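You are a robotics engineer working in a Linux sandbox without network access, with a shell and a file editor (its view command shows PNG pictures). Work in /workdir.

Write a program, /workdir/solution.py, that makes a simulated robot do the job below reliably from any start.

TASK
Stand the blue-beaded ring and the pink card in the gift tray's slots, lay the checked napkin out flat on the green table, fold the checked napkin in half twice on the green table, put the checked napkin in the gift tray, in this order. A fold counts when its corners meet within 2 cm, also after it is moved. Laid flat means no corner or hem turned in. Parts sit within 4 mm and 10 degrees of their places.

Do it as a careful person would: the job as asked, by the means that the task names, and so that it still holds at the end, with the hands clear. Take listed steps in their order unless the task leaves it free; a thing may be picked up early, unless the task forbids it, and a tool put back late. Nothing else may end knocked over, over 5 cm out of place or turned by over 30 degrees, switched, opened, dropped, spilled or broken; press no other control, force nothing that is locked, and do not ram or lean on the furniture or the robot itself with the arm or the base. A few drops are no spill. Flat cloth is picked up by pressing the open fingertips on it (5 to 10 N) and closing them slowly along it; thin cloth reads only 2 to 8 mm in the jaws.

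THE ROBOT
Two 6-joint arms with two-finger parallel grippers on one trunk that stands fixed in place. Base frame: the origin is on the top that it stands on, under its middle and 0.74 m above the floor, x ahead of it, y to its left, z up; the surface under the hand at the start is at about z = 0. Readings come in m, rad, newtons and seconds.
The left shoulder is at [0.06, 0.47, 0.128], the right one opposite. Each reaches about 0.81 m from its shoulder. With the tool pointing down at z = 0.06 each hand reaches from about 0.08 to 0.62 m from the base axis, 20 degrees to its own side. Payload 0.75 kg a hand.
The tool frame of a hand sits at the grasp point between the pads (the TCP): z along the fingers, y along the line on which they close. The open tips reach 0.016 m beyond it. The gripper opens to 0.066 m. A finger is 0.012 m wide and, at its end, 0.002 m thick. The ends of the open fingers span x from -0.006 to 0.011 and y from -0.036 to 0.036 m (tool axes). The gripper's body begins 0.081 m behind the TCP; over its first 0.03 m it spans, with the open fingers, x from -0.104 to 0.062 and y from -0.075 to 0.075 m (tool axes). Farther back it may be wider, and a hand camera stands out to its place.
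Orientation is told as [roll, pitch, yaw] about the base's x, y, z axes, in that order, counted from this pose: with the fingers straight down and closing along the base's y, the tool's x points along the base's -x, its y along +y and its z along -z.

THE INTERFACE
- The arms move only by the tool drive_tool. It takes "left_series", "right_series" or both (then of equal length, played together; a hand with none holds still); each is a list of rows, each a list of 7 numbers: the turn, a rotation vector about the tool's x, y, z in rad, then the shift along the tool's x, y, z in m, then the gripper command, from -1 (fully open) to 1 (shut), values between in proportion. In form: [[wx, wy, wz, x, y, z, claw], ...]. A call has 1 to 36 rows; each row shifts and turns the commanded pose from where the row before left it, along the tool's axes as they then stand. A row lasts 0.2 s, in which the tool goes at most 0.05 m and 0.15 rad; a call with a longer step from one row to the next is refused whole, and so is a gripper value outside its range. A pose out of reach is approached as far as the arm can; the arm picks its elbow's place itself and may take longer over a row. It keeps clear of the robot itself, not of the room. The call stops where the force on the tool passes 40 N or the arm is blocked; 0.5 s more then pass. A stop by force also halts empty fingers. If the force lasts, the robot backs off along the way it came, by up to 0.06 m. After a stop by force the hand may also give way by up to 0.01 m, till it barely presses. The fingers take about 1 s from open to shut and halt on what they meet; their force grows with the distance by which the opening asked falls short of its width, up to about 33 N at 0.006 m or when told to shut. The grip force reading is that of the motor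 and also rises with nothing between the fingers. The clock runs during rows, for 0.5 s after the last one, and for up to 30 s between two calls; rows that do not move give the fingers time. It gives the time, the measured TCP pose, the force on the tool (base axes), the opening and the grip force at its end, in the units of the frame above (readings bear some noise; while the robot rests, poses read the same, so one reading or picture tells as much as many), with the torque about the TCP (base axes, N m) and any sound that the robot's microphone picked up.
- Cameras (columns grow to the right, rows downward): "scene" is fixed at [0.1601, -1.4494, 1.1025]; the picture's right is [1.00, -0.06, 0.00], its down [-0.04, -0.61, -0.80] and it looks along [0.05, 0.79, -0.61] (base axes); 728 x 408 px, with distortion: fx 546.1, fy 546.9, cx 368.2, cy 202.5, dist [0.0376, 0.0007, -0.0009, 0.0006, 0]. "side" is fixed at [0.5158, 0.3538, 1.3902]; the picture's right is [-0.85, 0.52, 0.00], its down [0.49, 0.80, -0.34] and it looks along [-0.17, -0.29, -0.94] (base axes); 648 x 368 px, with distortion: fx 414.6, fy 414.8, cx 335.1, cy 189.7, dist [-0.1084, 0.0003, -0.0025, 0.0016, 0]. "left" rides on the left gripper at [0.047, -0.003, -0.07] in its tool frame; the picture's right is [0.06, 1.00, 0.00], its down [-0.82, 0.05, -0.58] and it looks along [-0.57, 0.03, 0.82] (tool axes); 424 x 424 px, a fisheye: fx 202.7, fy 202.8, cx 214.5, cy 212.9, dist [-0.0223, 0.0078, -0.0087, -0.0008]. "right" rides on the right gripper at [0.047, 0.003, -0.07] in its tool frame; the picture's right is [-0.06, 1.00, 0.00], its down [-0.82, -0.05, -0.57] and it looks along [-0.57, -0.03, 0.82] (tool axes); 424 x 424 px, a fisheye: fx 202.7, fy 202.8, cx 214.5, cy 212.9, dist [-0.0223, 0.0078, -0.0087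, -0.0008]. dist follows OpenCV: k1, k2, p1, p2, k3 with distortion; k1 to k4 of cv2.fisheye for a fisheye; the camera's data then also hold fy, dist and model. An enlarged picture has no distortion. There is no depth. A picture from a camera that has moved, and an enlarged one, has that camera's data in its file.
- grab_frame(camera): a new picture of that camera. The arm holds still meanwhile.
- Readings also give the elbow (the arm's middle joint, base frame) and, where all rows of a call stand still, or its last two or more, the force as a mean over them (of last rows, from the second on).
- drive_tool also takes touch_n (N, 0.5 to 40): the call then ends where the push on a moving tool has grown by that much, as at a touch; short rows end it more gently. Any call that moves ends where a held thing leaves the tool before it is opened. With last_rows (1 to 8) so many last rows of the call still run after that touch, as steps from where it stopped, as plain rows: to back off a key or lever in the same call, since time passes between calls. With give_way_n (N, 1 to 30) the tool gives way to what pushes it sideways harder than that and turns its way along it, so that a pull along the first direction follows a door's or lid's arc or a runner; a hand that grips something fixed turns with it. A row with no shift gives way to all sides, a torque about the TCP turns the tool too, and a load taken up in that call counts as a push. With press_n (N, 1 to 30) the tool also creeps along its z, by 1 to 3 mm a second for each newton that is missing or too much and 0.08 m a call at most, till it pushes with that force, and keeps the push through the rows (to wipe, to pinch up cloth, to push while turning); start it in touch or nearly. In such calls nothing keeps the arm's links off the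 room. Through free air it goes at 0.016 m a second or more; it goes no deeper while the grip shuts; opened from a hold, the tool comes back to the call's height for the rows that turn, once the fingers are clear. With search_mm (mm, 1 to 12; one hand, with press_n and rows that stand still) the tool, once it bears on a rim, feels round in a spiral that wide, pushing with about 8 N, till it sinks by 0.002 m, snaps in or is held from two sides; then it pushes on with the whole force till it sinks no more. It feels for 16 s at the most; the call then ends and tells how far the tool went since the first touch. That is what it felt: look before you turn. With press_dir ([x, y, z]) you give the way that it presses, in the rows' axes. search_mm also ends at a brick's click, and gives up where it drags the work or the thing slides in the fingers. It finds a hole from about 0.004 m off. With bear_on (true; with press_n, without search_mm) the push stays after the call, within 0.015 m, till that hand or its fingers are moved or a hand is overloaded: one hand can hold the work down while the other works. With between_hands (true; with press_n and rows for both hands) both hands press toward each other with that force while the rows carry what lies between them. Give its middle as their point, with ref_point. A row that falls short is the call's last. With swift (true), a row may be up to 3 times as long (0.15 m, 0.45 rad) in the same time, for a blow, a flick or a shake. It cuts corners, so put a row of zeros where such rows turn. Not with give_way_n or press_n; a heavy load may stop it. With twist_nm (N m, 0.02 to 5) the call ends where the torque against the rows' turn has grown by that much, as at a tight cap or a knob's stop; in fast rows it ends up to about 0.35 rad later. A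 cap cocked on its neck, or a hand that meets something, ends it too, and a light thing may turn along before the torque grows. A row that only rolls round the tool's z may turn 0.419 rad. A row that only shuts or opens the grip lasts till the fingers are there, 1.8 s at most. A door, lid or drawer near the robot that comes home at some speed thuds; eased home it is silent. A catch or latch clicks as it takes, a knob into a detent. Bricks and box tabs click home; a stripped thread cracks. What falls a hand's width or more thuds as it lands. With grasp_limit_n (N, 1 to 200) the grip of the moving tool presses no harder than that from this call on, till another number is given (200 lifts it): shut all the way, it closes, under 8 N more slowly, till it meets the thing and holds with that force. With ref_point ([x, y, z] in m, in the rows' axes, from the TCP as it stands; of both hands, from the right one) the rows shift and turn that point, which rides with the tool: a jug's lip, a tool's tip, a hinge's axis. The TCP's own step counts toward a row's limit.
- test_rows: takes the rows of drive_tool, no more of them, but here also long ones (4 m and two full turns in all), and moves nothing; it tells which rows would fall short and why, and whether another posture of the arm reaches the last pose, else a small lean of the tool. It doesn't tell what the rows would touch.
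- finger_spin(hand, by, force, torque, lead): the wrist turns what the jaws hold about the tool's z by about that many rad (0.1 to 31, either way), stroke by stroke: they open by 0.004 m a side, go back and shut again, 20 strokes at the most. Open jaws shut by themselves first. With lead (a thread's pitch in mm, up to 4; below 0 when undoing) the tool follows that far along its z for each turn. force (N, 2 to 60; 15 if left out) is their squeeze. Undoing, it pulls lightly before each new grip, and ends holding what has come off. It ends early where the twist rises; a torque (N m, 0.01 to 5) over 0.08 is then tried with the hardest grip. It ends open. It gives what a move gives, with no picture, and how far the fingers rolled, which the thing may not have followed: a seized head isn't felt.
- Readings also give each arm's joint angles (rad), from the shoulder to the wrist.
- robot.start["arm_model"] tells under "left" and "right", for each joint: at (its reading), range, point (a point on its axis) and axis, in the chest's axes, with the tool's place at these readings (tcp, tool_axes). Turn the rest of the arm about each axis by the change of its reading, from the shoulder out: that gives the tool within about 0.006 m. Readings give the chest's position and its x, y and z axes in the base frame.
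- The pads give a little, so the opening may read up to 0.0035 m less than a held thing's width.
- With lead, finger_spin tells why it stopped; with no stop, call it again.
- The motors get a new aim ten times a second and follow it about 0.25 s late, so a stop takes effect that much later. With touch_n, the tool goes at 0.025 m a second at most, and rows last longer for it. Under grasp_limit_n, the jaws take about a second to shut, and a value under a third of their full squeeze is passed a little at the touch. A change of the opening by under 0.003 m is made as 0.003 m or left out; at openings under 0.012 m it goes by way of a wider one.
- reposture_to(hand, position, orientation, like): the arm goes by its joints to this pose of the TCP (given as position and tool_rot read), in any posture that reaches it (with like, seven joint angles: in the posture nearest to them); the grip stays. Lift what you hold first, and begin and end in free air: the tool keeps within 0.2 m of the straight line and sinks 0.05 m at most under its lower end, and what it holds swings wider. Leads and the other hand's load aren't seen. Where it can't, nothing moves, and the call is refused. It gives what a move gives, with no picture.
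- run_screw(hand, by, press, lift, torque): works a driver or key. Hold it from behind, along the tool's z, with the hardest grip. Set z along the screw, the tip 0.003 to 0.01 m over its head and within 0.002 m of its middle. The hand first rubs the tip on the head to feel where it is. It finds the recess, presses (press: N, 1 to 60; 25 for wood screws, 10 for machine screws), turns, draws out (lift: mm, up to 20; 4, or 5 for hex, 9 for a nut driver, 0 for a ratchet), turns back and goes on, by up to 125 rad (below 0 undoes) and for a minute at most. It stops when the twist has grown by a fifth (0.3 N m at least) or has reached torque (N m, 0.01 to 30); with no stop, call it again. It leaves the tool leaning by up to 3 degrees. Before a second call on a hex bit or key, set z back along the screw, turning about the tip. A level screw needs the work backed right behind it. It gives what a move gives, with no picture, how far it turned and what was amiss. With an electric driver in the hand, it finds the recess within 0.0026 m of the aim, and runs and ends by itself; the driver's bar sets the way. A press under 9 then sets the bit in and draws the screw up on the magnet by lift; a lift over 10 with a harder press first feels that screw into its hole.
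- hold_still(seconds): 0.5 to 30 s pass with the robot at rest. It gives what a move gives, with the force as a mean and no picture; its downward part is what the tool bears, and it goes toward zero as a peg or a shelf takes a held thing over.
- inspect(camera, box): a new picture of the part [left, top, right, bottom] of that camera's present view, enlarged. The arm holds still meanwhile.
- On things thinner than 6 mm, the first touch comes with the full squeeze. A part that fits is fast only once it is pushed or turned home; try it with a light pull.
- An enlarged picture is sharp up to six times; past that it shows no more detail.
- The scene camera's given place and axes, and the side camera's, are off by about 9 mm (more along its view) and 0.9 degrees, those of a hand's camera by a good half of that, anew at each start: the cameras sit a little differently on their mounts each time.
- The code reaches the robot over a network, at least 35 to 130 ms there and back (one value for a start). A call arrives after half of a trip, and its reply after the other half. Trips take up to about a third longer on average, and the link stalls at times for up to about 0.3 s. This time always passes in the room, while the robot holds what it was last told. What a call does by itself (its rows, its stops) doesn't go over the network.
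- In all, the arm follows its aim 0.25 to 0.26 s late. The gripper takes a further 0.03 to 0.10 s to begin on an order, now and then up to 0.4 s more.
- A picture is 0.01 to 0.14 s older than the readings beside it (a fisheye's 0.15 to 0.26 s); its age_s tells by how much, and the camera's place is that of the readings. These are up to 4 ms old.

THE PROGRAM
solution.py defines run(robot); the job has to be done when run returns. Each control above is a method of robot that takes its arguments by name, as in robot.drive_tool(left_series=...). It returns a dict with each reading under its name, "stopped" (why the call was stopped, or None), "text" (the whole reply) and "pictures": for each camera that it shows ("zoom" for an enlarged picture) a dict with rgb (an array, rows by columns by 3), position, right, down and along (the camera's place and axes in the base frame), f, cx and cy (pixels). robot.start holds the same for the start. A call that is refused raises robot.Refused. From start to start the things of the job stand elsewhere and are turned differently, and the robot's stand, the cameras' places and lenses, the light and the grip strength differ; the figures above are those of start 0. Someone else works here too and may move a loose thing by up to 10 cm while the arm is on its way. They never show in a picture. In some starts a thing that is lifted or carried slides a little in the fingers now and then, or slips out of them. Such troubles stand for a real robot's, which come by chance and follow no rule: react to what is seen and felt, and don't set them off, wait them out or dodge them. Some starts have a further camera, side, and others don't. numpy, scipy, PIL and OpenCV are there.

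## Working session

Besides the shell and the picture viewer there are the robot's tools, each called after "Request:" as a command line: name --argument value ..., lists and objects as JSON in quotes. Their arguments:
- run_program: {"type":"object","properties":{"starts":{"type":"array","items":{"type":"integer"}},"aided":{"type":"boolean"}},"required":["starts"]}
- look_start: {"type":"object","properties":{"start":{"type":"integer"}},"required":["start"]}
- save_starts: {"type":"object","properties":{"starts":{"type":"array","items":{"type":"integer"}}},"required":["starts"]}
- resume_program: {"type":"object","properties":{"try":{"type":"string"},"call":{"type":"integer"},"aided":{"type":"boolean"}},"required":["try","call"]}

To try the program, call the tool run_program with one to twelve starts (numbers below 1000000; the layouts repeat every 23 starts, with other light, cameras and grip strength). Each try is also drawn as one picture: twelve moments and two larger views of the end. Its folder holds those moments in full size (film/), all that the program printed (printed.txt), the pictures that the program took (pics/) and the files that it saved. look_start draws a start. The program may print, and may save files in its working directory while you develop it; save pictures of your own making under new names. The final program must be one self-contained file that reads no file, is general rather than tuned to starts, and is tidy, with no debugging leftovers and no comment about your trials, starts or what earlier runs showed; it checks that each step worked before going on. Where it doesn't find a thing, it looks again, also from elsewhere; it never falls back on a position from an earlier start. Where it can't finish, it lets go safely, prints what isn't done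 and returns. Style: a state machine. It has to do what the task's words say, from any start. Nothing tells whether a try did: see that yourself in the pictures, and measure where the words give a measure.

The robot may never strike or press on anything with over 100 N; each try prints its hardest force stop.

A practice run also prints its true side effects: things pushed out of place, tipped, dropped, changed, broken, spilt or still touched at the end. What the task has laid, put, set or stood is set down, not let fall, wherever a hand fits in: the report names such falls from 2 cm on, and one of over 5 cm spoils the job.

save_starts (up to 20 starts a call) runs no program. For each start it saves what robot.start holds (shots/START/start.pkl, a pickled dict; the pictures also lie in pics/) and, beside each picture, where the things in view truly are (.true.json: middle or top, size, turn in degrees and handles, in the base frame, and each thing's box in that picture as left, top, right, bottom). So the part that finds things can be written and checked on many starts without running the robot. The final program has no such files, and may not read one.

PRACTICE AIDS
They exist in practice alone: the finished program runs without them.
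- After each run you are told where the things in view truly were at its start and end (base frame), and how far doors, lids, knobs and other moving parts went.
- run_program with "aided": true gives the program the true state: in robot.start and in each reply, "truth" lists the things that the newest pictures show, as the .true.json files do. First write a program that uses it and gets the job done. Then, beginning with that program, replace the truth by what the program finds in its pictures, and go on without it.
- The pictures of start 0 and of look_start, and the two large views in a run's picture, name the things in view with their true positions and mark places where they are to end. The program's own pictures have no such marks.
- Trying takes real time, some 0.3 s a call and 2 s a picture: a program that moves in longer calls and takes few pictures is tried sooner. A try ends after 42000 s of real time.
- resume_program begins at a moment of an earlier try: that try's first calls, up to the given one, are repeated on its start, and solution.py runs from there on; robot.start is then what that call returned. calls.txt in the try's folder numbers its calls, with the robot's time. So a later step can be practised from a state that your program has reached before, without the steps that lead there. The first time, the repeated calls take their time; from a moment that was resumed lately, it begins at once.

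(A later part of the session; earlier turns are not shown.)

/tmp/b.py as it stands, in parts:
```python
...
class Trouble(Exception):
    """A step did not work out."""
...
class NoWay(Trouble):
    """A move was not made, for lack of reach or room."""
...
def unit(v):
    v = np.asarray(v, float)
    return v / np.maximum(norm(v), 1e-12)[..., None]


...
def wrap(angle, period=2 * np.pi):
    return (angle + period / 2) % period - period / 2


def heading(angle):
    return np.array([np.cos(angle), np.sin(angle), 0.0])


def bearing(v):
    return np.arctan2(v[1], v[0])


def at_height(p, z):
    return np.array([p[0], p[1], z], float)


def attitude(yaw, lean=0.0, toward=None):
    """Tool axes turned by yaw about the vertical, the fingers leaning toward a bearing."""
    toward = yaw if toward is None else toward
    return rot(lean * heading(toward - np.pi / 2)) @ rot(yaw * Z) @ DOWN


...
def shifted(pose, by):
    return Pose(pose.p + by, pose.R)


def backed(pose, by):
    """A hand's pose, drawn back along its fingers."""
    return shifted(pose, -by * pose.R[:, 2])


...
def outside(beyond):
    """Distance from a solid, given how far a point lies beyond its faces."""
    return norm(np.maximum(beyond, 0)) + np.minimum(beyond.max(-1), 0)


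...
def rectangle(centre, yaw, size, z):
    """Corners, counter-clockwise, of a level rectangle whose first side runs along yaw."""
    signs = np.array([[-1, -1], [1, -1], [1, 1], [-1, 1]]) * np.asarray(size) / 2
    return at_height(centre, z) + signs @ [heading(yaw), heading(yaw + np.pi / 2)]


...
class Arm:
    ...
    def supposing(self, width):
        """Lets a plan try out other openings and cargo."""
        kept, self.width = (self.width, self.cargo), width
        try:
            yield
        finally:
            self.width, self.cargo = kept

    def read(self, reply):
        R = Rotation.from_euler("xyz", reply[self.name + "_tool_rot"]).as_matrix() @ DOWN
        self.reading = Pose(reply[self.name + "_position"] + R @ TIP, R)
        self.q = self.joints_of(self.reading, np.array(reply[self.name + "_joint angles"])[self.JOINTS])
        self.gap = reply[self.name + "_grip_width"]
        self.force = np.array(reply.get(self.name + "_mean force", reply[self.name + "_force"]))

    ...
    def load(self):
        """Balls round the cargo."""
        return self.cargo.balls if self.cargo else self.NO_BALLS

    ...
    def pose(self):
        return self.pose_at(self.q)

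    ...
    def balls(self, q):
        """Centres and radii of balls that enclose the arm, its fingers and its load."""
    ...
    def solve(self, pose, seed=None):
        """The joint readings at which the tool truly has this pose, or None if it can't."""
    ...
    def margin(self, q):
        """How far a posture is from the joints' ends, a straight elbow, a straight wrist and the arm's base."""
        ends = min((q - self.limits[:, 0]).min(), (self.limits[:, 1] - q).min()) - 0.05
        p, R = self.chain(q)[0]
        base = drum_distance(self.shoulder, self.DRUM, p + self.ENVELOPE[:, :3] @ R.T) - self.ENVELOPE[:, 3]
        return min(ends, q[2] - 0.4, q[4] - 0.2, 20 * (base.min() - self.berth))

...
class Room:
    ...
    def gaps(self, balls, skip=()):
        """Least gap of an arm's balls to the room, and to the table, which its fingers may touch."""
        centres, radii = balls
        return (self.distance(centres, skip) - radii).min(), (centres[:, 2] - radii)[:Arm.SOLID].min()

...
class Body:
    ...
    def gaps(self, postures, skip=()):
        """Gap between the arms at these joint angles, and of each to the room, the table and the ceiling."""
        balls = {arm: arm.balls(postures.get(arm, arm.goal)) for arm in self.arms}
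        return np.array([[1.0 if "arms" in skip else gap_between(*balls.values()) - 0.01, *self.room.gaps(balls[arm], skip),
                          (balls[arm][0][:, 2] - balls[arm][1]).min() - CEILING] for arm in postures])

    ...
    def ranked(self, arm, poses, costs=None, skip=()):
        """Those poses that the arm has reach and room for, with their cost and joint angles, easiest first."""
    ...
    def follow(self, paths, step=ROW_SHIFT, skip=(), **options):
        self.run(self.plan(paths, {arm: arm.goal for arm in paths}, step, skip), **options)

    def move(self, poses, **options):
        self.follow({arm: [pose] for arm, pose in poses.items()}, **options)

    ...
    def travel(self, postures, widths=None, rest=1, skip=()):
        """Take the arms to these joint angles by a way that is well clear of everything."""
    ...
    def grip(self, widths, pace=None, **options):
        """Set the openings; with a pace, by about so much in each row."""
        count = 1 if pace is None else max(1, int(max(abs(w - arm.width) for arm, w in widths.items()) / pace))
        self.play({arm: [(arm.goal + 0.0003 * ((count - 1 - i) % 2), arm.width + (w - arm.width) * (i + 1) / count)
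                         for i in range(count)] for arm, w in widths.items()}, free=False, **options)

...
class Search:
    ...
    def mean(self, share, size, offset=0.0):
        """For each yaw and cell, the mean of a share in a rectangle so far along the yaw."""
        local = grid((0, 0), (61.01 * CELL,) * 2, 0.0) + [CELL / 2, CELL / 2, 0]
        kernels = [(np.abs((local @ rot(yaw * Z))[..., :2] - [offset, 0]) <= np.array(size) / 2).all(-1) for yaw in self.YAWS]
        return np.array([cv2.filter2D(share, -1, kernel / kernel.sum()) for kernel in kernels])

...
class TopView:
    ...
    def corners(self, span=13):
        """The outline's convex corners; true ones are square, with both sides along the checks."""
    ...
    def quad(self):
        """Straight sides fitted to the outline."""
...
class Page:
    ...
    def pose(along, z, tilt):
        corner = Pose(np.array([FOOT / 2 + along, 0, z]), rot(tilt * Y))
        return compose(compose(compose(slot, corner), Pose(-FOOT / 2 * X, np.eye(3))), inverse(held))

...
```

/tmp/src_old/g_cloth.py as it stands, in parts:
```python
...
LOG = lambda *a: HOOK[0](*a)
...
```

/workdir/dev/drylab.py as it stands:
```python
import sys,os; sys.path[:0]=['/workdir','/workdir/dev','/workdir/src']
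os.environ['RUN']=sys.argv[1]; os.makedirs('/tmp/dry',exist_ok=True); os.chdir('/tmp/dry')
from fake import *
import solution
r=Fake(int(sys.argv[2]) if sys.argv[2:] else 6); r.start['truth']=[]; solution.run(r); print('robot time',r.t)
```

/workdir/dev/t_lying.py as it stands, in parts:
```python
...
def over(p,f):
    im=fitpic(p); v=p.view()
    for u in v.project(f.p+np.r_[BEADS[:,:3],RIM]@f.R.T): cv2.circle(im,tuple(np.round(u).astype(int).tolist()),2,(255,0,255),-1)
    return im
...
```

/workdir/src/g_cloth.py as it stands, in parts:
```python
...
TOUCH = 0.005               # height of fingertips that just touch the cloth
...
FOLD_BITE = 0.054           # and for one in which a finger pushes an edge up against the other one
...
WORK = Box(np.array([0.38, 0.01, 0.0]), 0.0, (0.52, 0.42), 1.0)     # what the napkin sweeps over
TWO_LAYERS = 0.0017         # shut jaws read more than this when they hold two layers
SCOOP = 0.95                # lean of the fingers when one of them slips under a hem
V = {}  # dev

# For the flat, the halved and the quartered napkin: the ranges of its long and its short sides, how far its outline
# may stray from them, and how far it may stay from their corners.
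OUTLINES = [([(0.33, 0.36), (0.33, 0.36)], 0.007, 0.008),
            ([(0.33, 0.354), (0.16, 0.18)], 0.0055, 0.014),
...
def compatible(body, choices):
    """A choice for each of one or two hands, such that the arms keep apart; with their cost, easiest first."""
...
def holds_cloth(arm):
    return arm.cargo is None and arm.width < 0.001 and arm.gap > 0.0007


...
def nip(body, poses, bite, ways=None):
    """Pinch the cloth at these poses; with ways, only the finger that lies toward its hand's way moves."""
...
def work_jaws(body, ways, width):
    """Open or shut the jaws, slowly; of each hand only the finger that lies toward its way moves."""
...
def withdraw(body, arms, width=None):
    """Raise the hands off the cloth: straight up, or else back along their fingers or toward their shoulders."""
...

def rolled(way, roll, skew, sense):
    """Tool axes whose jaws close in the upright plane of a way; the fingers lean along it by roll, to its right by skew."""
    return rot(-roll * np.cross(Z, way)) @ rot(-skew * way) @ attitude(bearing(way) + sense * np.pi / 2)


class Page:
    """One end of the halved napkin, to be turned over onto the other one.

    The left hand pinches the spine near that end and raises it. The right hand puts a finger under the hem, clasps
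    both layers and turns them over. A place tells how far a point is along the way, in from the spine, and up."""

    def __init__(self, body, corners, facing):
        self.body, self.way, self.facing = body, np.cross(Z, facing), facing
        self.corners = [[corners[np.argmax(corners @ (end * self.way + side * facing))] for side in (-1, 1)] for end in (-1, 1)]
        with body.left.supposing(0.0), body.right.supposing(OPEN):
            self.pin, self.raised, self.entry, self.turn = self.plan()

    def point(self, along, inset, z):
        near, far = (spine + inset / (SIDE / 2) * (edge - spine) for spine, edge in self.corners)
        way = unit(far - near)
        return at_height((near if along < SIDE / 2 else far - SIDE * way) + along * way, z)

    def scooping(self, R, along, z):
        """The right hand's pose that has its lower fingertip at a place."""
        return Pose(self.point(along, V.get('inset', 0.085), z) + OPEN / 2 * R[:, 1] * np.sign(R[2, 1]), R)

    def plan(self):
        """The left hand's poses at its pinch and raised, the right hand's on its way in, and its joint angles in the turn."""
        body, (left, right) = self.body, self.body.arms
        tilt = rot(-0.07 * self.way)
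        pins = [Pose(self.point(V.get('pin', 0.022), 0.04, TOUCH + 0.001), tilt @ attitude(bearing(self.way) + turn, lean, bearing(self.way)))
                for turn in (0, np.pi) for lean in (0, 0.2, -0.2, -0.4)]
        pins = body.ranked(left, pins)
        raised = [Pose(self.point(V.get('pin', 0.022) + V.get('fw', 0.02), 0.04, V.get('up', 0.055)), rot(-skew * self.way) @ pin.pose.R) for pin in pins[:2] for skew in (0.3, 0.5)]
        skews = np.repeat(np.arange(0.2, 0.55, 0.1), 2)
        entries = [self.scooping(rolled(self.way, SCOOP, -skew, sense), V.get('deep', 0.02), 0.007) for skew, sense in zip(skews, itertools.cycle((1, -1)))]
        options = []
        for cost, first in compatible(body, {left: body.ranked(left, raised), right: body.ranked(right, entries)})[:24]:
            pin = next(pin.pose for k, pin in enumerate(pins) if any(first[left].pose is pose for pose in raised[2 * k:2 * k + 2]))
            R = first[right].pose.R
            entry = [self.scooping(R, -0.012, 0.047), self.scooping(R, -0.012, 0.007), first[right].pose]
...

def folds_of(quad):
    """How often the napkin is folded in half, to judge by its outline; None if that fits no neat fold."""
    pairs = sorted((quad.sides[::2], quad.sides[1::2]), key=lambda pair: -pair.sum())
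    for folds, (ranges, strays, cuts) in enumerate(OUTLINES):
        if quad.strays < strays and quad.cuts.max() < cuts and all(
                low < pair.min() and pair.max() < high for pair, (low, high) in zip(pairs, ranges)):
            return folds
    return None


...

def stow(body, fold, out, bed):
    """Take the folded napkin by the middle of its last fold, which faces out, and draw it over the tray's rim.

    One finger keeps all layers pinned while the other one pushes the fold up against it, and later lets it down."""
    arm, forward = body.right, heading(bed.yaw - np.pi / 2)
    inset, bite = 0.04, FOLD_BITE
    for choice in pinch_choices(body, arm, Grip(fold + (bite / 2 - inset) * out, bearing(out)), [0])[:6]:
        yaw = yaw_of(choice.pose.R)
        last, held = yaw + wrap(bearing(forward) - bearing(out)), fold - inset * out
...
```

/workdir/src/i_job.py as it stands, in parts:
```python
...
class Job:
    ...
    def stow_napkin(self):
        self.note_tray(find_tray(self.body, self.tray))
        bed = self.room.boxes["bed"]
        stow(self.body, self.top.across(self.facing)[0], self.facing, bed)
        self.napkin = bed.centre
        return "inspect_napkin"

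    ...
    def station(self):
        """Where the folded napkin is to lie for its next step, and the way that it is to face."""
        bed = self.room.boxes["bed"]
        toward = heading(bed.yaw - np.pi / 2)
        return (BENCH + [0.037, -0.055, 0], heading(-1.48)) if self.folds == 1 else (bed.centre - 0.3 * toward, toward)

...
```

View /workdir/pics/m.png

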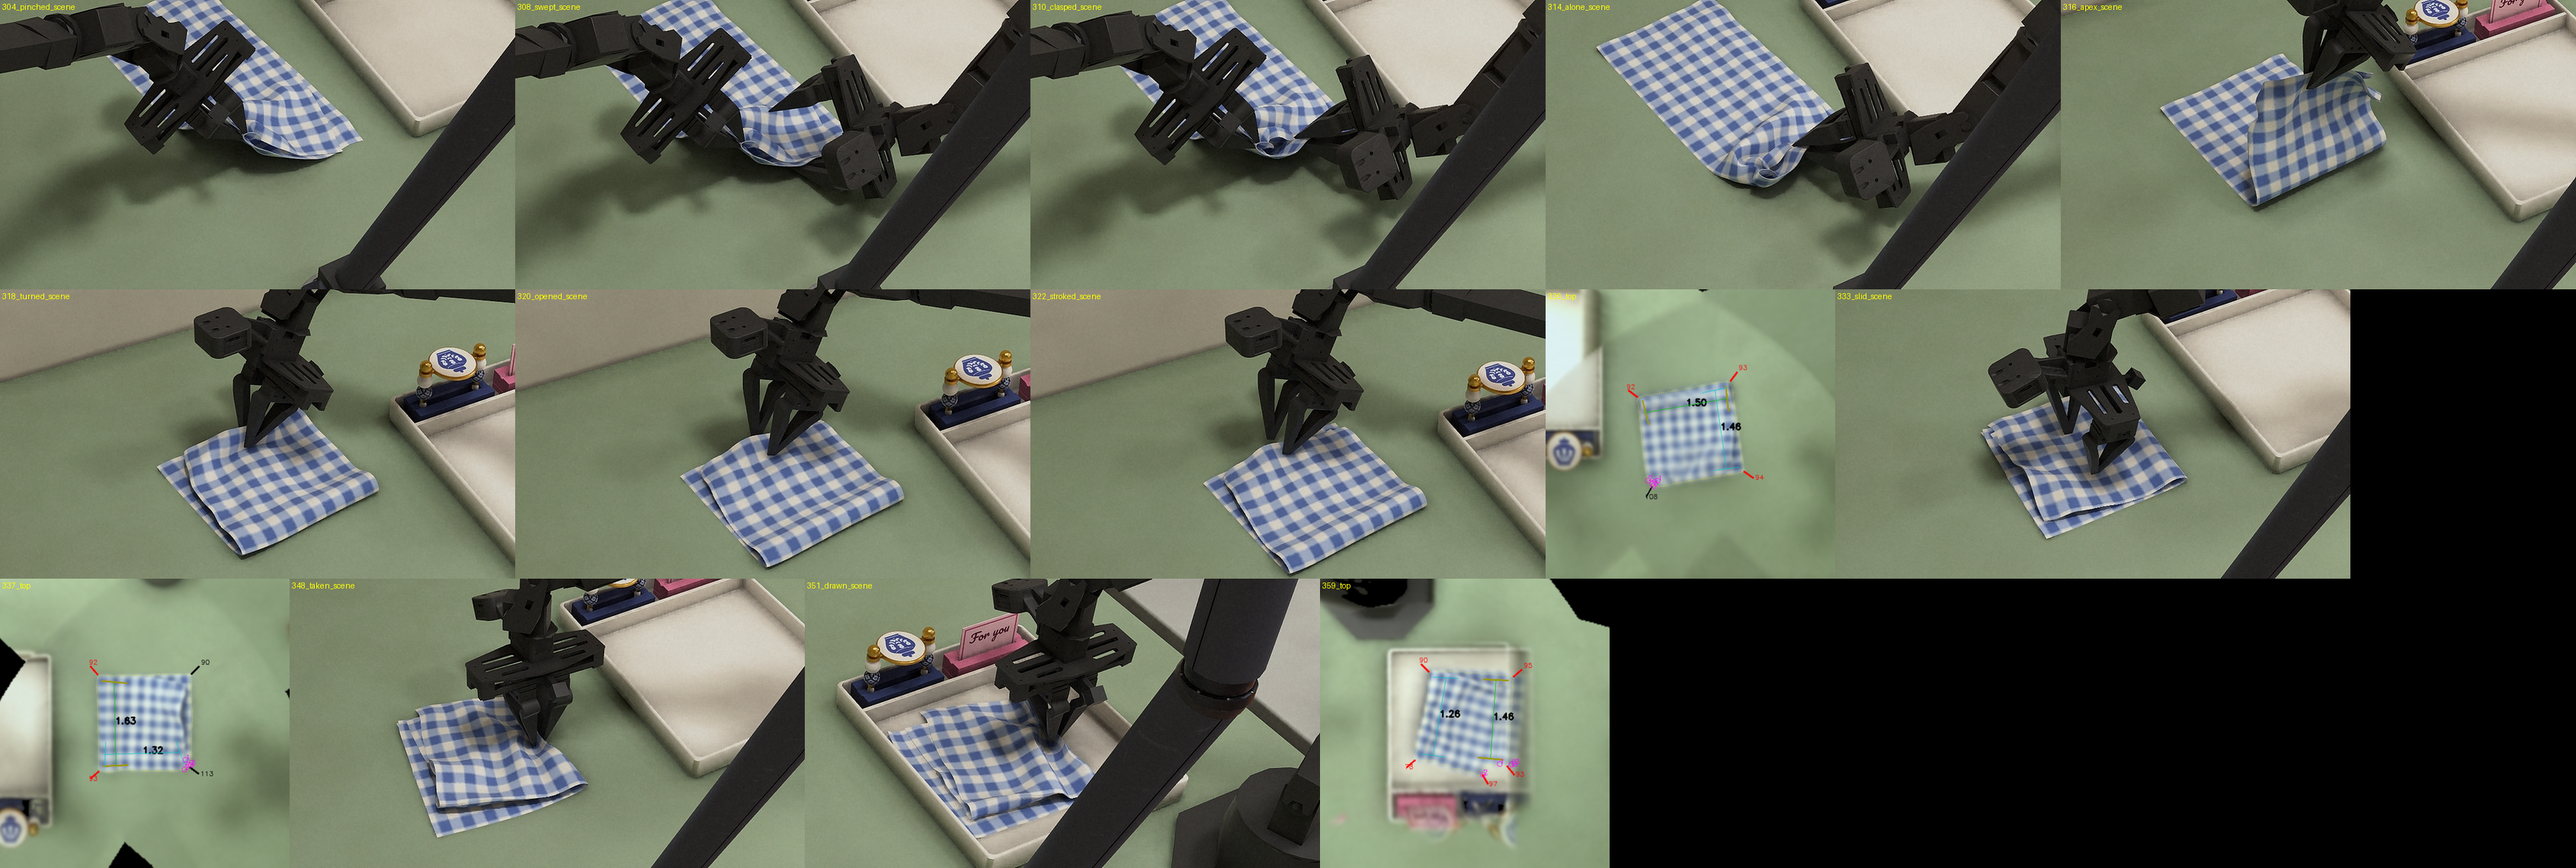

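```bash
cd /workdir; grep -l "taken\|stow" runs/*/out.txt | tr '\n' ' '; echo; grep -B3 -A5 "cloth taken" runs/0[4-7]*/out.txt | cut -c1-210 | head -90
```

```text
runs/059_start6/out.txt runs/073_start6/out.txt runs/076_start6/out.txt runs/087_start61/out.txt 
runs/059_start6/out.txt- 179 NAP area 0.0298 dev 7 sides [176 165 175 175] folds (2, None) | open 0.25 top 27 worst 22 [225  54   4] [227  34   1] [230  50   1] [226  56   1]
runs/059_start6/out.txt-179 t282 == stow_napkin
runs/059_start6/out.txt-  tray [ 0.3299 -0.3301 -0.0067] 0.8359375
runs/059_start6/out.txt: 190 cloth taken [302 -78   4] 0.0056 | [228  41   1] [231  58   1] [227  64   1] [225  59   7]
runs/059_start6/out.txt- 191 pinch [[-0.4, -1.4, -3.3]] [0.0056] [0.0024]
runs/059_start6/out.txt- 193 cloth drawn [ 305 -375   17] 0.0024 | [ 220 -247    6] [ 223 -232    6] [ 222 -231    7] [ 217 -245    9]
runs/059_start6/out.txt-198 t313 == inspect_napkin
runs/059_start6/out.txt- 201 NAP area 0.0276 dev 6 sides [166 146 174 181] folds (None, 2) | open 0.25 top 39 worst 16 [ 217 -244    9] [ 222 -231    7] [ 223 -231    6] [ 220 -247    6]
runs/059_start6/out.txt-201 t317 == block_back
--
runs/073_start6/out.txt- 189 NAP area 0.0298 dev 5 sides [175 177 172 169] folds 2 | open 0.25 top 22 cuts [12  7  6  8]
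runs/073_start6/out.txt-189 t300 == stow_napkin
runs/073_start6/out.txt-  tray [ 0.33   -0.33   -0.0005] 0.8046875
runs/073_start6/out.txt: 200 cloth taken [300 -83   5] 0.0029 | [246 -88  51] [325 -20  12] [ 227 -110    1] [233 -94  14]
runs/073_start6/out.txt- 201 pinch [[-0.1, -2.0, -3.1]] [0.0029] [0.0029]
runs/073_start6/out.txt- 203 cloth drawn [ 305 -375   18] 0.0029 | [ 242 -358   57] [ 321 -308   22] [ 225 -251    6] [ 237 -368   50]
runs/073_start6/out.txt-210 t334 == inspect_napkin
runs/073_start6/out.txt- 213 NAP area 0.0256 dev 7 sides [129 161 195 186] folds None | open 0.24 top 32 cuts [12 15 11 20]
runs/073_start6/out.txt-END 338 calls 213 ring [127 292  38] y159 t0 card [236 428  38] y-68 t2 stand [237 429  13] y-68 t0 block [210 275  15] y-90 t0 open 0.24 top 32
--
runs/076_start6/out.txt- 191 NAP area 0.0297 dev 2 sides [166 175 175 173] folds 2 | open 0.25 top 18 worst 11 [216  42   3] [220  40   2] [218  36   2] [223  34   1] cuts [ 6  3  3 10]
runs/076_start6/out.txt-191 t302 == stow_napkin
runs/076_start6/out.txt-  tray [ 0.3299 -0.3295 -0.0027] 0.796875
runs/076_start6/out.txt: 202 cloth taken [310 -80   5] 0.0073 | [220  51   2] [217  49   3] [223  46   1] [218  49   2]
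runs/076_start6/out.txt- 203 pinch [[-1.3, -2.9, -3.2]] [0.0073] [0.0027]
runs/076_start6/out.txt- 205 cloth drawn [ 307 -375   21] 0.0027 | [ 222 -244    8] [ 220 -250    9] [ 226 -239    6] [ 221 -238    7]
runs/076_start6/out.txt-208 t332 == inspect_napkin
runs/076_start6/out.txt- 211 NAP area 0.0273 dev 3 sides [165 165 162 167] folds 2 | open 0.25 top 23 worst 12 [ 220 -249    9] [ 222 -244    8] [ 221 -238    7] [ 225 -239    6] cuts [7 2 4 1]
runs/076_start6/out.txt-END 336 calls 212 ring [127 292  38] y159 t0 card [236 428  38] y-68 t2 stand [237 429  13] y-68 t0 block [210 275  15] y-90 t0 open 0.25 top 23 worst 12 [ 220 -249    9] [ 222 -244    8
```

```bash
cd /workdir && python - <<'E'
import cv2,glob,numpy as np
fs=['087_start61/v/304*','087_start61/v/314*','087_start61/v/322*','087_start61/v/333*','087_start61/v/348*','076_start6/v/202*']
ims=[]
for f in fs:
    i=cv2.imread(glob.glob('runs/'+f+'.png')[0]); ims.append(cv2.resize(cv2.getRectSubPix(i,(400,300),(i.shape[1]/2+10,i.shape[0]/2+20)),None,fx=1.6,fy=1.6,interpolation=cv2.INTER_CUBIC))
cv2.imwrite('pics/m.png',np.vstack([np.hstack(ims[:3]),np.hstack(ims[3:])]))
E
```

```text
(no output)
```

View /workdir/pics/m.png

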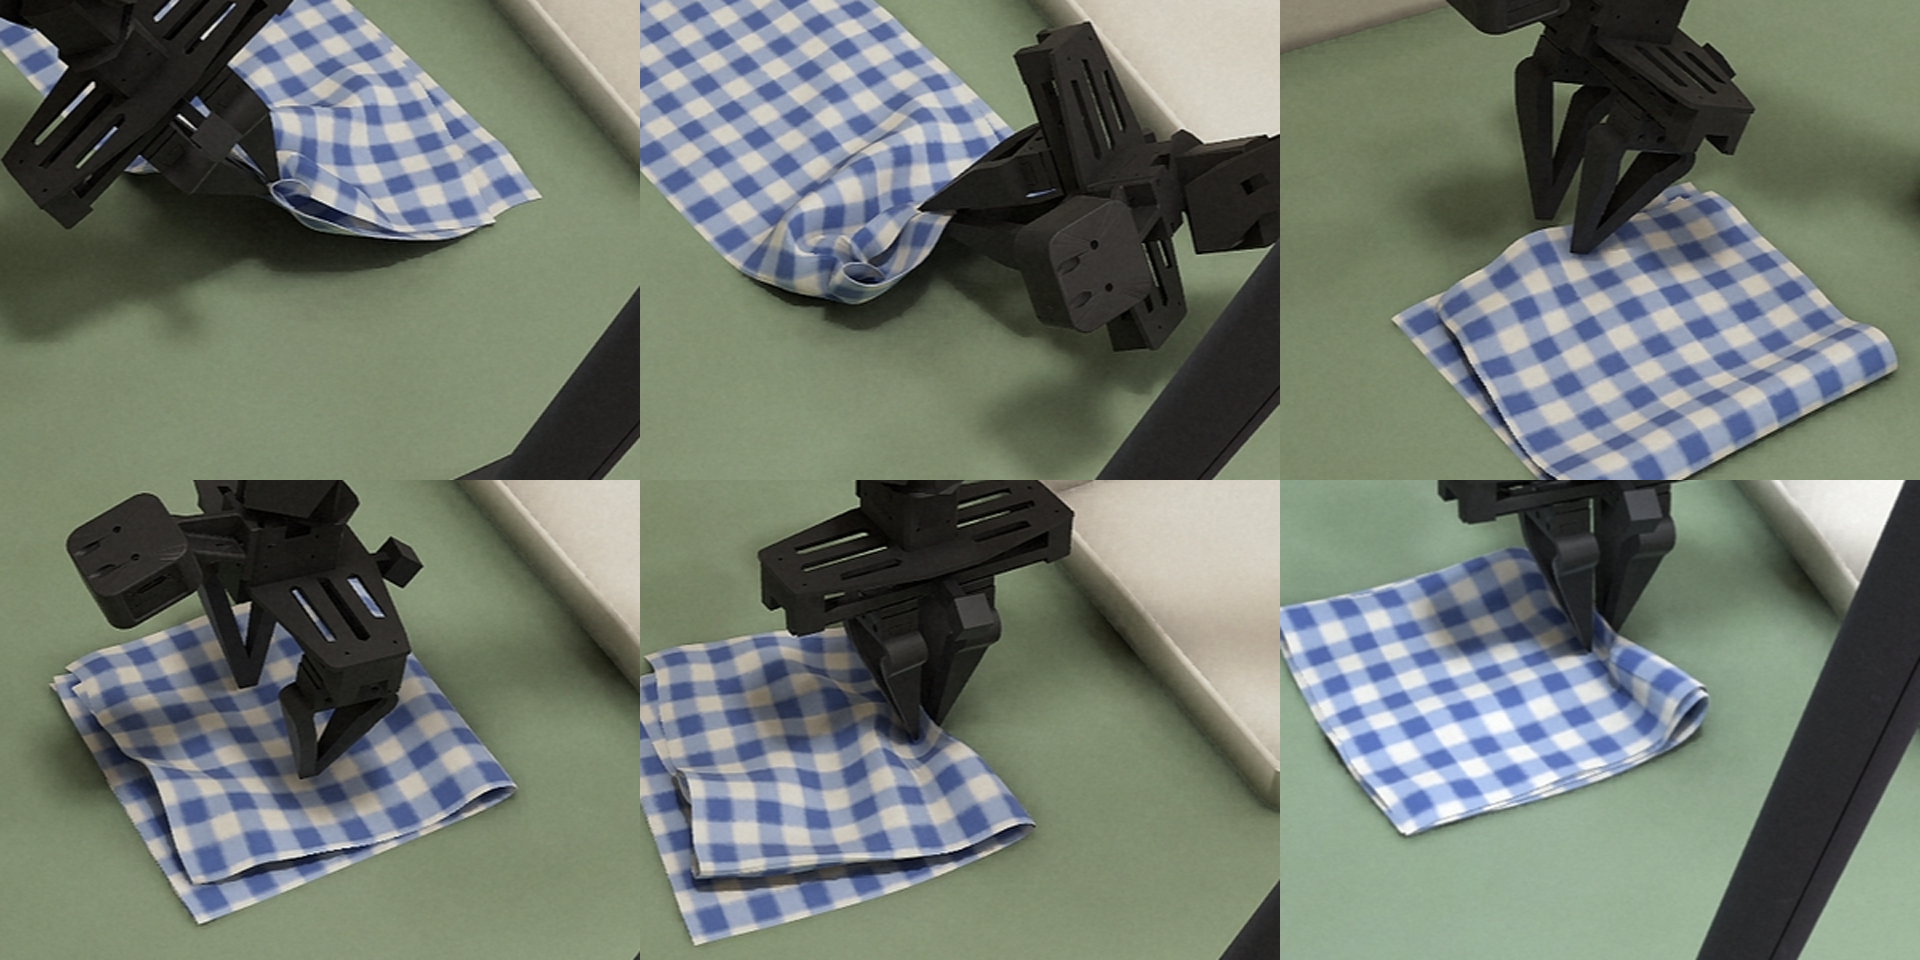

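```bash
cd /workdir && cp -r src bak/src_087 && python - <<'E'
p='src/g_cloth.py'; s=open(p).read()
old=s[s.index("def rolled(way, roll, skew, sense):"):s.index("def folds_of(quad):")]
new='''def rolled(way, roll, skew, sense):
    """Tool axes whose jaws close in the upright plane of a way; the fingers lean along it by roll, to its left by skew."""
    return rot(-roll * np.cross(Z, way)) @ rot(skew * way) @ attitude(bearing(way) + sense * np.pi / 2)


def edge_of(corners, facing):
    """The ends of the napkin's side that about faces a way, the left one first as seen from outside."""
    return [corners[np.argmax(corners @ (facing + side * np.cross(facing, Z)))] for side in (1, -1)]


def clasps(body, corners, way, skews, layers):
    """Ways to clasp the folded napkin by the middle of the edge where a way enters it, easiest first.

    The spine lies to the left of the way."""
    (left, right), (spine, loose) = body.arms, edge_of(corners, -way)
    across = unit(loose - spine)
    way = np.cross(Z, across)

    def point(along, inset, z):
        return at_height(spine + along * way + inset * across, z)

    def scooping(R, along, z):
        """The right hand's pose that has its lower fingertip at a place."""
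        return Pose(point(along, V.get('inset', 0.1), z) + OPEN / 2 * R[:, 1] * np.sign(R[2, 1]), R)

    turns = [rot(-V.get('tilt', 0.035) * layers * way) @ attitude(bearing(way) + turn, lean, bearing(way))
             for turn in (0, np.pi) for lean in (0, 0.2, -0.2, -0.4)]
    pins = body.ranked(left, [Pose(point(V.get('pin', 0.025), V.get('pinset', 0.035), TOUCH + 0.0005 * layers), R) for R in turns])
    for _, pin, q in pins[:2]:
        raised = [Pose(at_height(pin.p + V.get('fw', 0.02) * way + V.get('inw', 0.02) * across, V.get('up', 0.05)), rot(-skew * way) @ pin.R) for skew in (0.15, 0.3, 0.5)]
        ways = list(itertools.product(skews, (1, -1)))
        entries = [scooping(rolled(way, SCOOP, *lean), V.get('deep', 0.02), 0.007) for lean in ways]
        with left.supposing(0.0), right.supposing(OPEN):
            pairs = compatible(body, {left: body.ranked(left, raised), right: body.ranked(right, entries)})
        for _, choices in pairs[:12]:
            R = choices[right].pose.R
            entry = [scooping(R, -0.012, 0.047), scooping(R, -0.012, 0.007), choices[right].pose]
            try:
                body.plan({left: [shifted(pin, -FOLD_BITE / 2 * across), pin, choices[left].pose]}, {left: q}, skip=["arms"])
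                body.plan({right: entry}, {right: choices[right].q}, skip=["arms"])
                yield Clasp(pin, choices[left].pose, -across, entry, choices[right].q)
            except NoWay:
                continue


def clasp(body, plan):
    """Take an edge with all its layers as they lie: the left hand raises it, and the right one gets a finger under it."""
    left, right = body.arms
    LOG('page', [np.round(p.R[:, 2], 1).tolist() + [round(float(p.R[0, 0]), 1)] for p in [plan.pin, plan.raised, plan.entry[2]]])
    nip(body, {left: plan.pin}, FOLD_BITE, {left: plan.outward})
    LOG('cloth', 'nipped')
    left.push = np.zeros(3)
    body.move({left: plan.raised}, step=0.008, free=False)
    LOG('lifted', [left])
    LOG('cloth', 'pinched')
    if not holds_cloth(left):
        raise Trouble("a pinch came up empty")
    body.travel({right: right.solve(plan.entry[0], plan.q)}, widths={right: OPEN})
    body.move({right: plan.entry[1]}, step=0.015, rest=1)
    body.move({right: plan.entry[2]}, step=0.008, rest=1, free=False)
    body.grip({right: 0.0}, pace=0.009)
    LOG('cloth', 'clasped')
    body.grip({left: 0.03}, pace=0.01)
    body.move({left: backed(left.aim, 0.06)}, step=0.02, skip=["arms"])
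    body.travel({left: left.parked})
    LOG('cloth', 'alone')
    if not holds_cloth(right):
        raise Trouble("the clasp missed the edge")


def jaw_toward(arm, way):
    """The way along a hand's jaws that is nearer to this one."""
    return arm.aim.R[:, 1] * np.sign(arm.aim.R[:, 1] @ way)


def plan_turn(body, corners, way):
    """A clasp of the halved napkin's near hem, and the arc on which the right hand lays that hem on the far one."""
    right, (spine, loose), options = body.right, edge_of(corners, way)[::-1], []
    end = spine + V.get('land', 0.092) * unit(loose - spine) + V.get('more', 0) * way
    for plan in itertools.islice(clasps(body, corners, way, (0.2, 0.3, 0.4, 0.5), 2), 12):
        upright = rot(SCOOP * np.cross(Z, way)) @ plan.entry[-1].R
        ends = [(3 * roll + 2 * twist, roll, twist) for roll in (-0.2, 0.0, 0.1, 0.2, 0.3) for twist in (0, 0.1, 0.2, 0.3)]
        for cost, roll, twist in sorted(ends):
            arc = [Pose(at_height(end - short * way, z + V.get('more', 0) * (z > 0.08)),
                        rot(-(roll + rest * (SCOOP - roll)) * np.cross(Z, way)) @ rot((1 - rest) * twist * way) @ upright)
                   for short, z, rest in PAGE_ARC]
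            beyond = shifted(arc[-1], 0.035 * way)
            if right.solve(beyond) is not None:
                try:
                    body.plan({right: arc + [beyond]}, {right: plan.q}, 0.015, ["arms"])
                    options.append((cost + 0.02 * len(options), plan, arc))
                except NoWay:
                    pass
                break
    if not options:
        raise NoWay("the napkin can't be folded where it lies")
    return min(options, key=lambda option: option[0])[1:]


def fold_second(body, corners, facing):
    """Turn one end of the halved napkin, whose open edge faces a way, over onto the other one.

    The rear finger stays put as the jaws open, and then strokes the hem over."""
    right, way = body.right, np.cross(Z, facing)
    plan, arc = plan_turn(body, corners, way)
    clasp(body, plan)
    body.follow({right: arc}, step=0.015, rest=1, free=False)
    LOG('cloth', 'turned')
    work_jaws(body, {right: jaw_toward(right, way)}, 0.03)
    body.move({right: shifted(right.aim, 0.015 * way)}, step=0.008, free=False)
    LOG('cloth', 'stroked')
    withdraw(body, [right])


'''
s=s.replace(old,new)
old=s[s.index("def stow(body, fold, out, bed):"):]
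new='''def stow(body, corners, facing, bed):
    """Clasp the folded napkin by its last fold, which faces the tray, and draw it over the rim onto the bed."""
    right, forward = body.right, heading(bed.yaw - np.pi / 2)
    turn = rot(wrap(bearing(forward) - bearing(facing)) * Z)
    for plan in clasps(body, corners, -facing, (0.0, -0.15, -0.3, 0.15), 4):
        start = plan.entry[-1]
        aside = (start.p - corners.mean(0)) @ np.cross(Z, facing) * np.cross(Z, forward)
        path = [shifted(start, 0.02 * facing + 0.02 * Z)] + [
            Pose(at_height(bed.centre + aside + along * forward, z), rot(raised * np.cross(Z, -forward)) @ turn @ start.R)
            for along, z, raised in ((-0.12, 0.06, 0.1), (-0.03, 0.055, 0.3), (0.05, 0.035, 0.45), (0.062, 0.026, 0.45))]
        try:
            body.plan({right: path}, {right: plan.q}, skip=["arms", "bed"])
        except NoWay:
            continue
        clasp(body, plan)
        body.follow({right: path}, step=0.02, rest=1, free=False, skip=["bed"])
        LOG('cloth', 'drawn')
        work_jaws(body, {right: jaw_toward(right, forward)}, 0.02)
        LOG('cloth', 'opened')
        body.move({right: backed(right.aim, 0.07)}, step=0.012, skip=["bed"])
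        return
    raise NoWay("the folded napkin can't be brought to the tray from there")
'''
s=s.replace(old,new)
s=s.replace('''TWO_LAYERS = 0.0017         # shut jaws read more than this when they hold two layers
SCOOP = 0.95                # lean of the fingers when one of them slips under a hem
''','''SCOOP = 0.95                # lean of the fingers when one of them slips under an edge
# The arc of the second fold: how far the hand is short of the far hem, its height, and the share of its lean that is left.
PAGE_ARC = [(0.27, 0.07, 0.68), (0.228, 0.105, 0.42), (0.177, 0.122, 0.2), (0.1, 0.1, 0), (0.065, 0.058, 0), (0.05, 0.017, 0)]
''').replace('''V = {}  # dev
''','''V = {}  # dev

# The left hand's poses at its pinch and raised, the way out from the spine, the right hand's way in and its joint angles.
Clasp = namedtuple("Clasp", "pin raised outward entry q")
''')
open(p,'w').write(s)
p='src/i_job.py'; s=open(p).read()
s=s.replace("stow(self.body, self.top.across(self.facing)[0], self.facing, bed)","stow(self.body, self.top.quad().corners, self.facing, bed)")
s=s.replace("(bed.centre - 0.3 * toward, toward)","(bed.centre - V.get('off', 0.36) * toward, toward)")
open(p,'w').write(s)
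E
python - <<'E'
import sys; sys.path[:0]=['/workdir/src']
from g_cloth import *
C=rectangle([0,0],0,(0.34,0.17),0); print(edge_of(C,-X), edge_of(C,X))
E
time python dev/drylab.py 88 15 2>&1 | head -14
```

```text
[array([-0.17 ,  0.085,  0.   ]), array([-0.17 , -0.085,  0.   ])] [array([ 0.17 , -0.085,  0.   ]), array([0.17 , 0.085, 0.   ])]
state second_fold
page [[-0.2, -0.1, -1.0, -1.0], [-0.1, -0.6, -0.8, -1.0], [0.7, 0.5, -0.5, 0.5]]
state inspect_napkin
state place_napkin
state inspect_napkin
state place_napkin
state inspect_napkin
state stow_napkin
stow_napkin: the folded napkin can't be brought to the tray from there
trouble the folded napkin can't be brought to the tray from there
state inspect_napkin
state block_back
All done.
END 63 calls 328 ring [ 454 -270   51] y90 t0 card [ 454 -390   43] y90 t0 stand [256 443  13] y-50 t0 block [123 290  15] y-74 t0 open 0.51 top 10 pairs 4 6 [ 216 -157    1] [ 213 -152    1] [ 550 -118    5] [ 550 -115    3]
real	0m4.176s
user	0m4.263s
sys	0m0.108s
```

```bash
cd /workdir && cat > /tmp/t3.py <<'E'
import sys,os; sys.path[:0]=['/workdir','/workdir/dev','/workdir/src']
from lab import *
n,start,T,job,st=pickle.load(open('runs/078_start61/c296.pkl','rb')); b=job.body; L,R=b.arms
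bed=b.room.boxes['bed']; print(bed)
for off in (0.3,0.33,0.36,0.39):
  C=rectangle(bed.centre+off*Y,0,(0.175,0.175),0)
  P=list(clasps(b,C,Y,(0.0,-0.15,-0.3,0.15),4)); print(off,len(P))
  for plan in P[:6]:
    start=plan.entry[-1]; forward=-Y; q=plan.q; s=''
    for along,z,raised in ((-0.12, 0.06, 0.1), (-0.03, 0.055, 0.3), (0.05, 0.035, 0.45), (0.062, 0.026, 0.45)):
        pose=Pose(at_height(bed.centre+along*forward,z),rot(raised*np.cross(Z,-forward))@start.R); q2=R.solve(pose,q)
        s+=' --' if q2 is None else ' %.2f %s'%(R.margin(q2),np.round(b.room.gaps(R.balls(q2),['bed']),3)); q=q if q2 is None else q2
    print('  ',start.R[:,2].round(1),pose.R[:,2].round(1),plan.q.round(1),s)
E
python /tmp/t3.py
```

```text
Box(centre=array([ 0.305, -0.33 ,  0.   ]), yaw=np.float64(0.0), size=(0.24, 0.24), top=0.005)
0.3 0
0.33 0
0.36 19
   [-0.1  0.8 -0.6] [-0.1  0.5 -0.9] [ 0.8  0.5  1.9  1.4  0.8 -0.3]  0.77 [0.018 0.067] 0.74 [0.04  0.087] 0.73 [0.006 0.084] 0.72 [-0.008  0.075]
   [-0.1  0.8 -0.6] [-0.1  0.5 -0.9] [ 0.8  0.5  1.9  1.4  0.8 -0.3]  0.77 [0.018 0.067] 0.74 [0.04  0.087] 0.73 [0.006 0.084] 0.72 [-0.008  0.075]
   [ 0.   0.8 -0.6] [ 0.   0.5 -0.9] [ 0.8  0.4  2.   1.6  0.6 -0.5]  0.61 [0.024 0.068] 0.63 [0.059 0.088] 0.62 [0.006 0.085] 0.61 [-0.008  0.076]
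   [-0.1  0.8 -0.6] [-0.1  0.5 -0.9] [ 0.8  0.5  1.9  1.4  0.8 -0.3]  0.77 [0.018 0.067] 0.74 [0.04  0.087] 0.73 [0.006 0.084] 0.72 [-0.008  0.075]
   [ 0.   0.8 -0.6] [ 0.   0.5 -0.9] [ 0.8  0.4  2.   1.6  0.6 -0.5]  0.61 [0.024 0.068] 0.63 [0.059 0.088] 0.62 [0.006 0.085] 0.61 [-0.008  0.076]
   [ 0.1  0.8 -0.6] [ 0.1  0.5 -0.9] [ 0.9  0.4  2.1  2.   0.4 -0.8]  0.45 [0.024 0.067] 0.53 [0.061 0.087] 0.51 [0.006 0.082] 0.50 [-0.008  0.073]
0.39 19
   [-0.1  0.8 -0.6] [-0.1  0.5 -0.9] [ 0.8  0.5  1.8  1.4  0.7 -0.3]  0.77 [0.018 0.067] 0.74 [0.04  0.087] 0.73 [0.006 0.084] 0.72 [-0.008  0.075]
   [-0.1  0.8 -0.6] [-0.1  0.5 -0.9] [ 0.8  0.5  1.8  1.4  0.7 -0.3]  0.77 [0.018 0.067] 0.74 [0.04  0.087] 0.73 [0.006 0.084] 0.72 [-0.008  0.075]
   [ 0.   0.8 -0.6] [ 0.   0.5 -0.9] [ 0.9  0.5  1.9  1.6  0.5 -0.4]  0.61 [0.024 0.068] 0.63 [0.059 0.088] 0.62 [0.006 0.085] 0.61 [-0.008  0.076]
   [-0.1  0.8 -0.6] [-0.1  0.5 -0.9] [ 0.8  0.5  1.8  1.4  0.7 -0.3]  0.77 [0.018 0.067] 0.74 [0.04  0.087] 0.73 [0.006 0.084] 0.72 [-0.008  0.075]
   [ 0.   0.8 -0.6] [ 0.   0.5 -0.9] [ 0.9  0.5  1.9  1.6  0.5 -0.4]  0.61 [0.024 0.068] 0.63 [0.059 0.088] 0.62 [0.006 0.085] 0.61 [-0.008  0.076]
   [ 0.1  0.8 -0.6] [ 0.1  0.5 -0.9] [ 0.9  0.4  2.   1.9  0.4 -0.7]  0.45 [0.024 0.067] 0.53 [0.061 0.087] 0.51 [0.006 0.082] 0.50 [-0.008  0.073]
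```

```bash
cd /workdir; ls; wc -l src/*.py; cat solution.py; cat /tmp/t3.py
```

```text
bak
dev
mont.py
pics
runs
shots
show_truth.py
solution.py
src
start0
   137 src/a_head.py
   207 src/b_arm.py
   127 src/c_picture.py
   166 src/d_calib.py
   263 src/e_body.py
   187 src/f_map.py
   308 src/f_things.py
   578 src/g_cloth.py
   525 src/h_parts.py
   327 src/i_job.py
  2825 total
import sys; sys.path.insert(0,'/workdir/dev')
from lab import *
@guarded
def run(robot):
    V.update([dict()][0])
    d,job,st=go_on(robot,'/workdir/runs/078_start61/c296.pkl'); b=job.body; print(V)
    if type(robot).__name__=='Fake': robot.body=b; sys.stdout=sys.__stdout__; fake_tops(job)
    i_job.STATES['flatten']=State(0,None); i_job.STATES['place_napkin']=State(job.visits['place_napkin']+4,'inspect_napkin')
    job.run('second_fold'); report(d)
import sys,os; sys.path[:0]=['/workdir','/workdir/dev','/workdir/src']
from lab import *
n,start,T,job,st=pickle.load(open('runs/078_start61/c296.pkl','rb')); b=job.body; L,R=b.arms
bed=b.room.boxes['bed']; print(bed)
for off in (0.3,0.33,0.36,0.39):
  C=rectangle(bed.centre+off*Y,0,(0.175,0.175),0)
  P=list(clasps(b,C,Y,(0.0,-0.15,-0.3,0.15),4)); print(off,len(P))
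  for plan in P[:6]:
    start=plan.entry[-1]; forward=-Y; q=plan.q; s=''
    for along,z,raised in ((-0.12, 0.06, 0.1), (-0.03, 0.055, 0.3), (0.05, 0.035, 0.45), (0.062, 0.026, 0.45)):
        pose=Pose(at_height(bed.centre+along*forward,z),rot(raised*np.cross(Z,-forward))@start.R); q2=R.solve(pose,q)
        s+=' --' if q2 is None else ' %.2f %s'%(R.margin(q2),np.round(b.room.gaps(R.balls(q2),['bed']),3)); q=q if q2 is None else q2
    print('  ',start.R[:,2].round(1),pose.R[:,2].round(1),plan.q.round(1),s)
```

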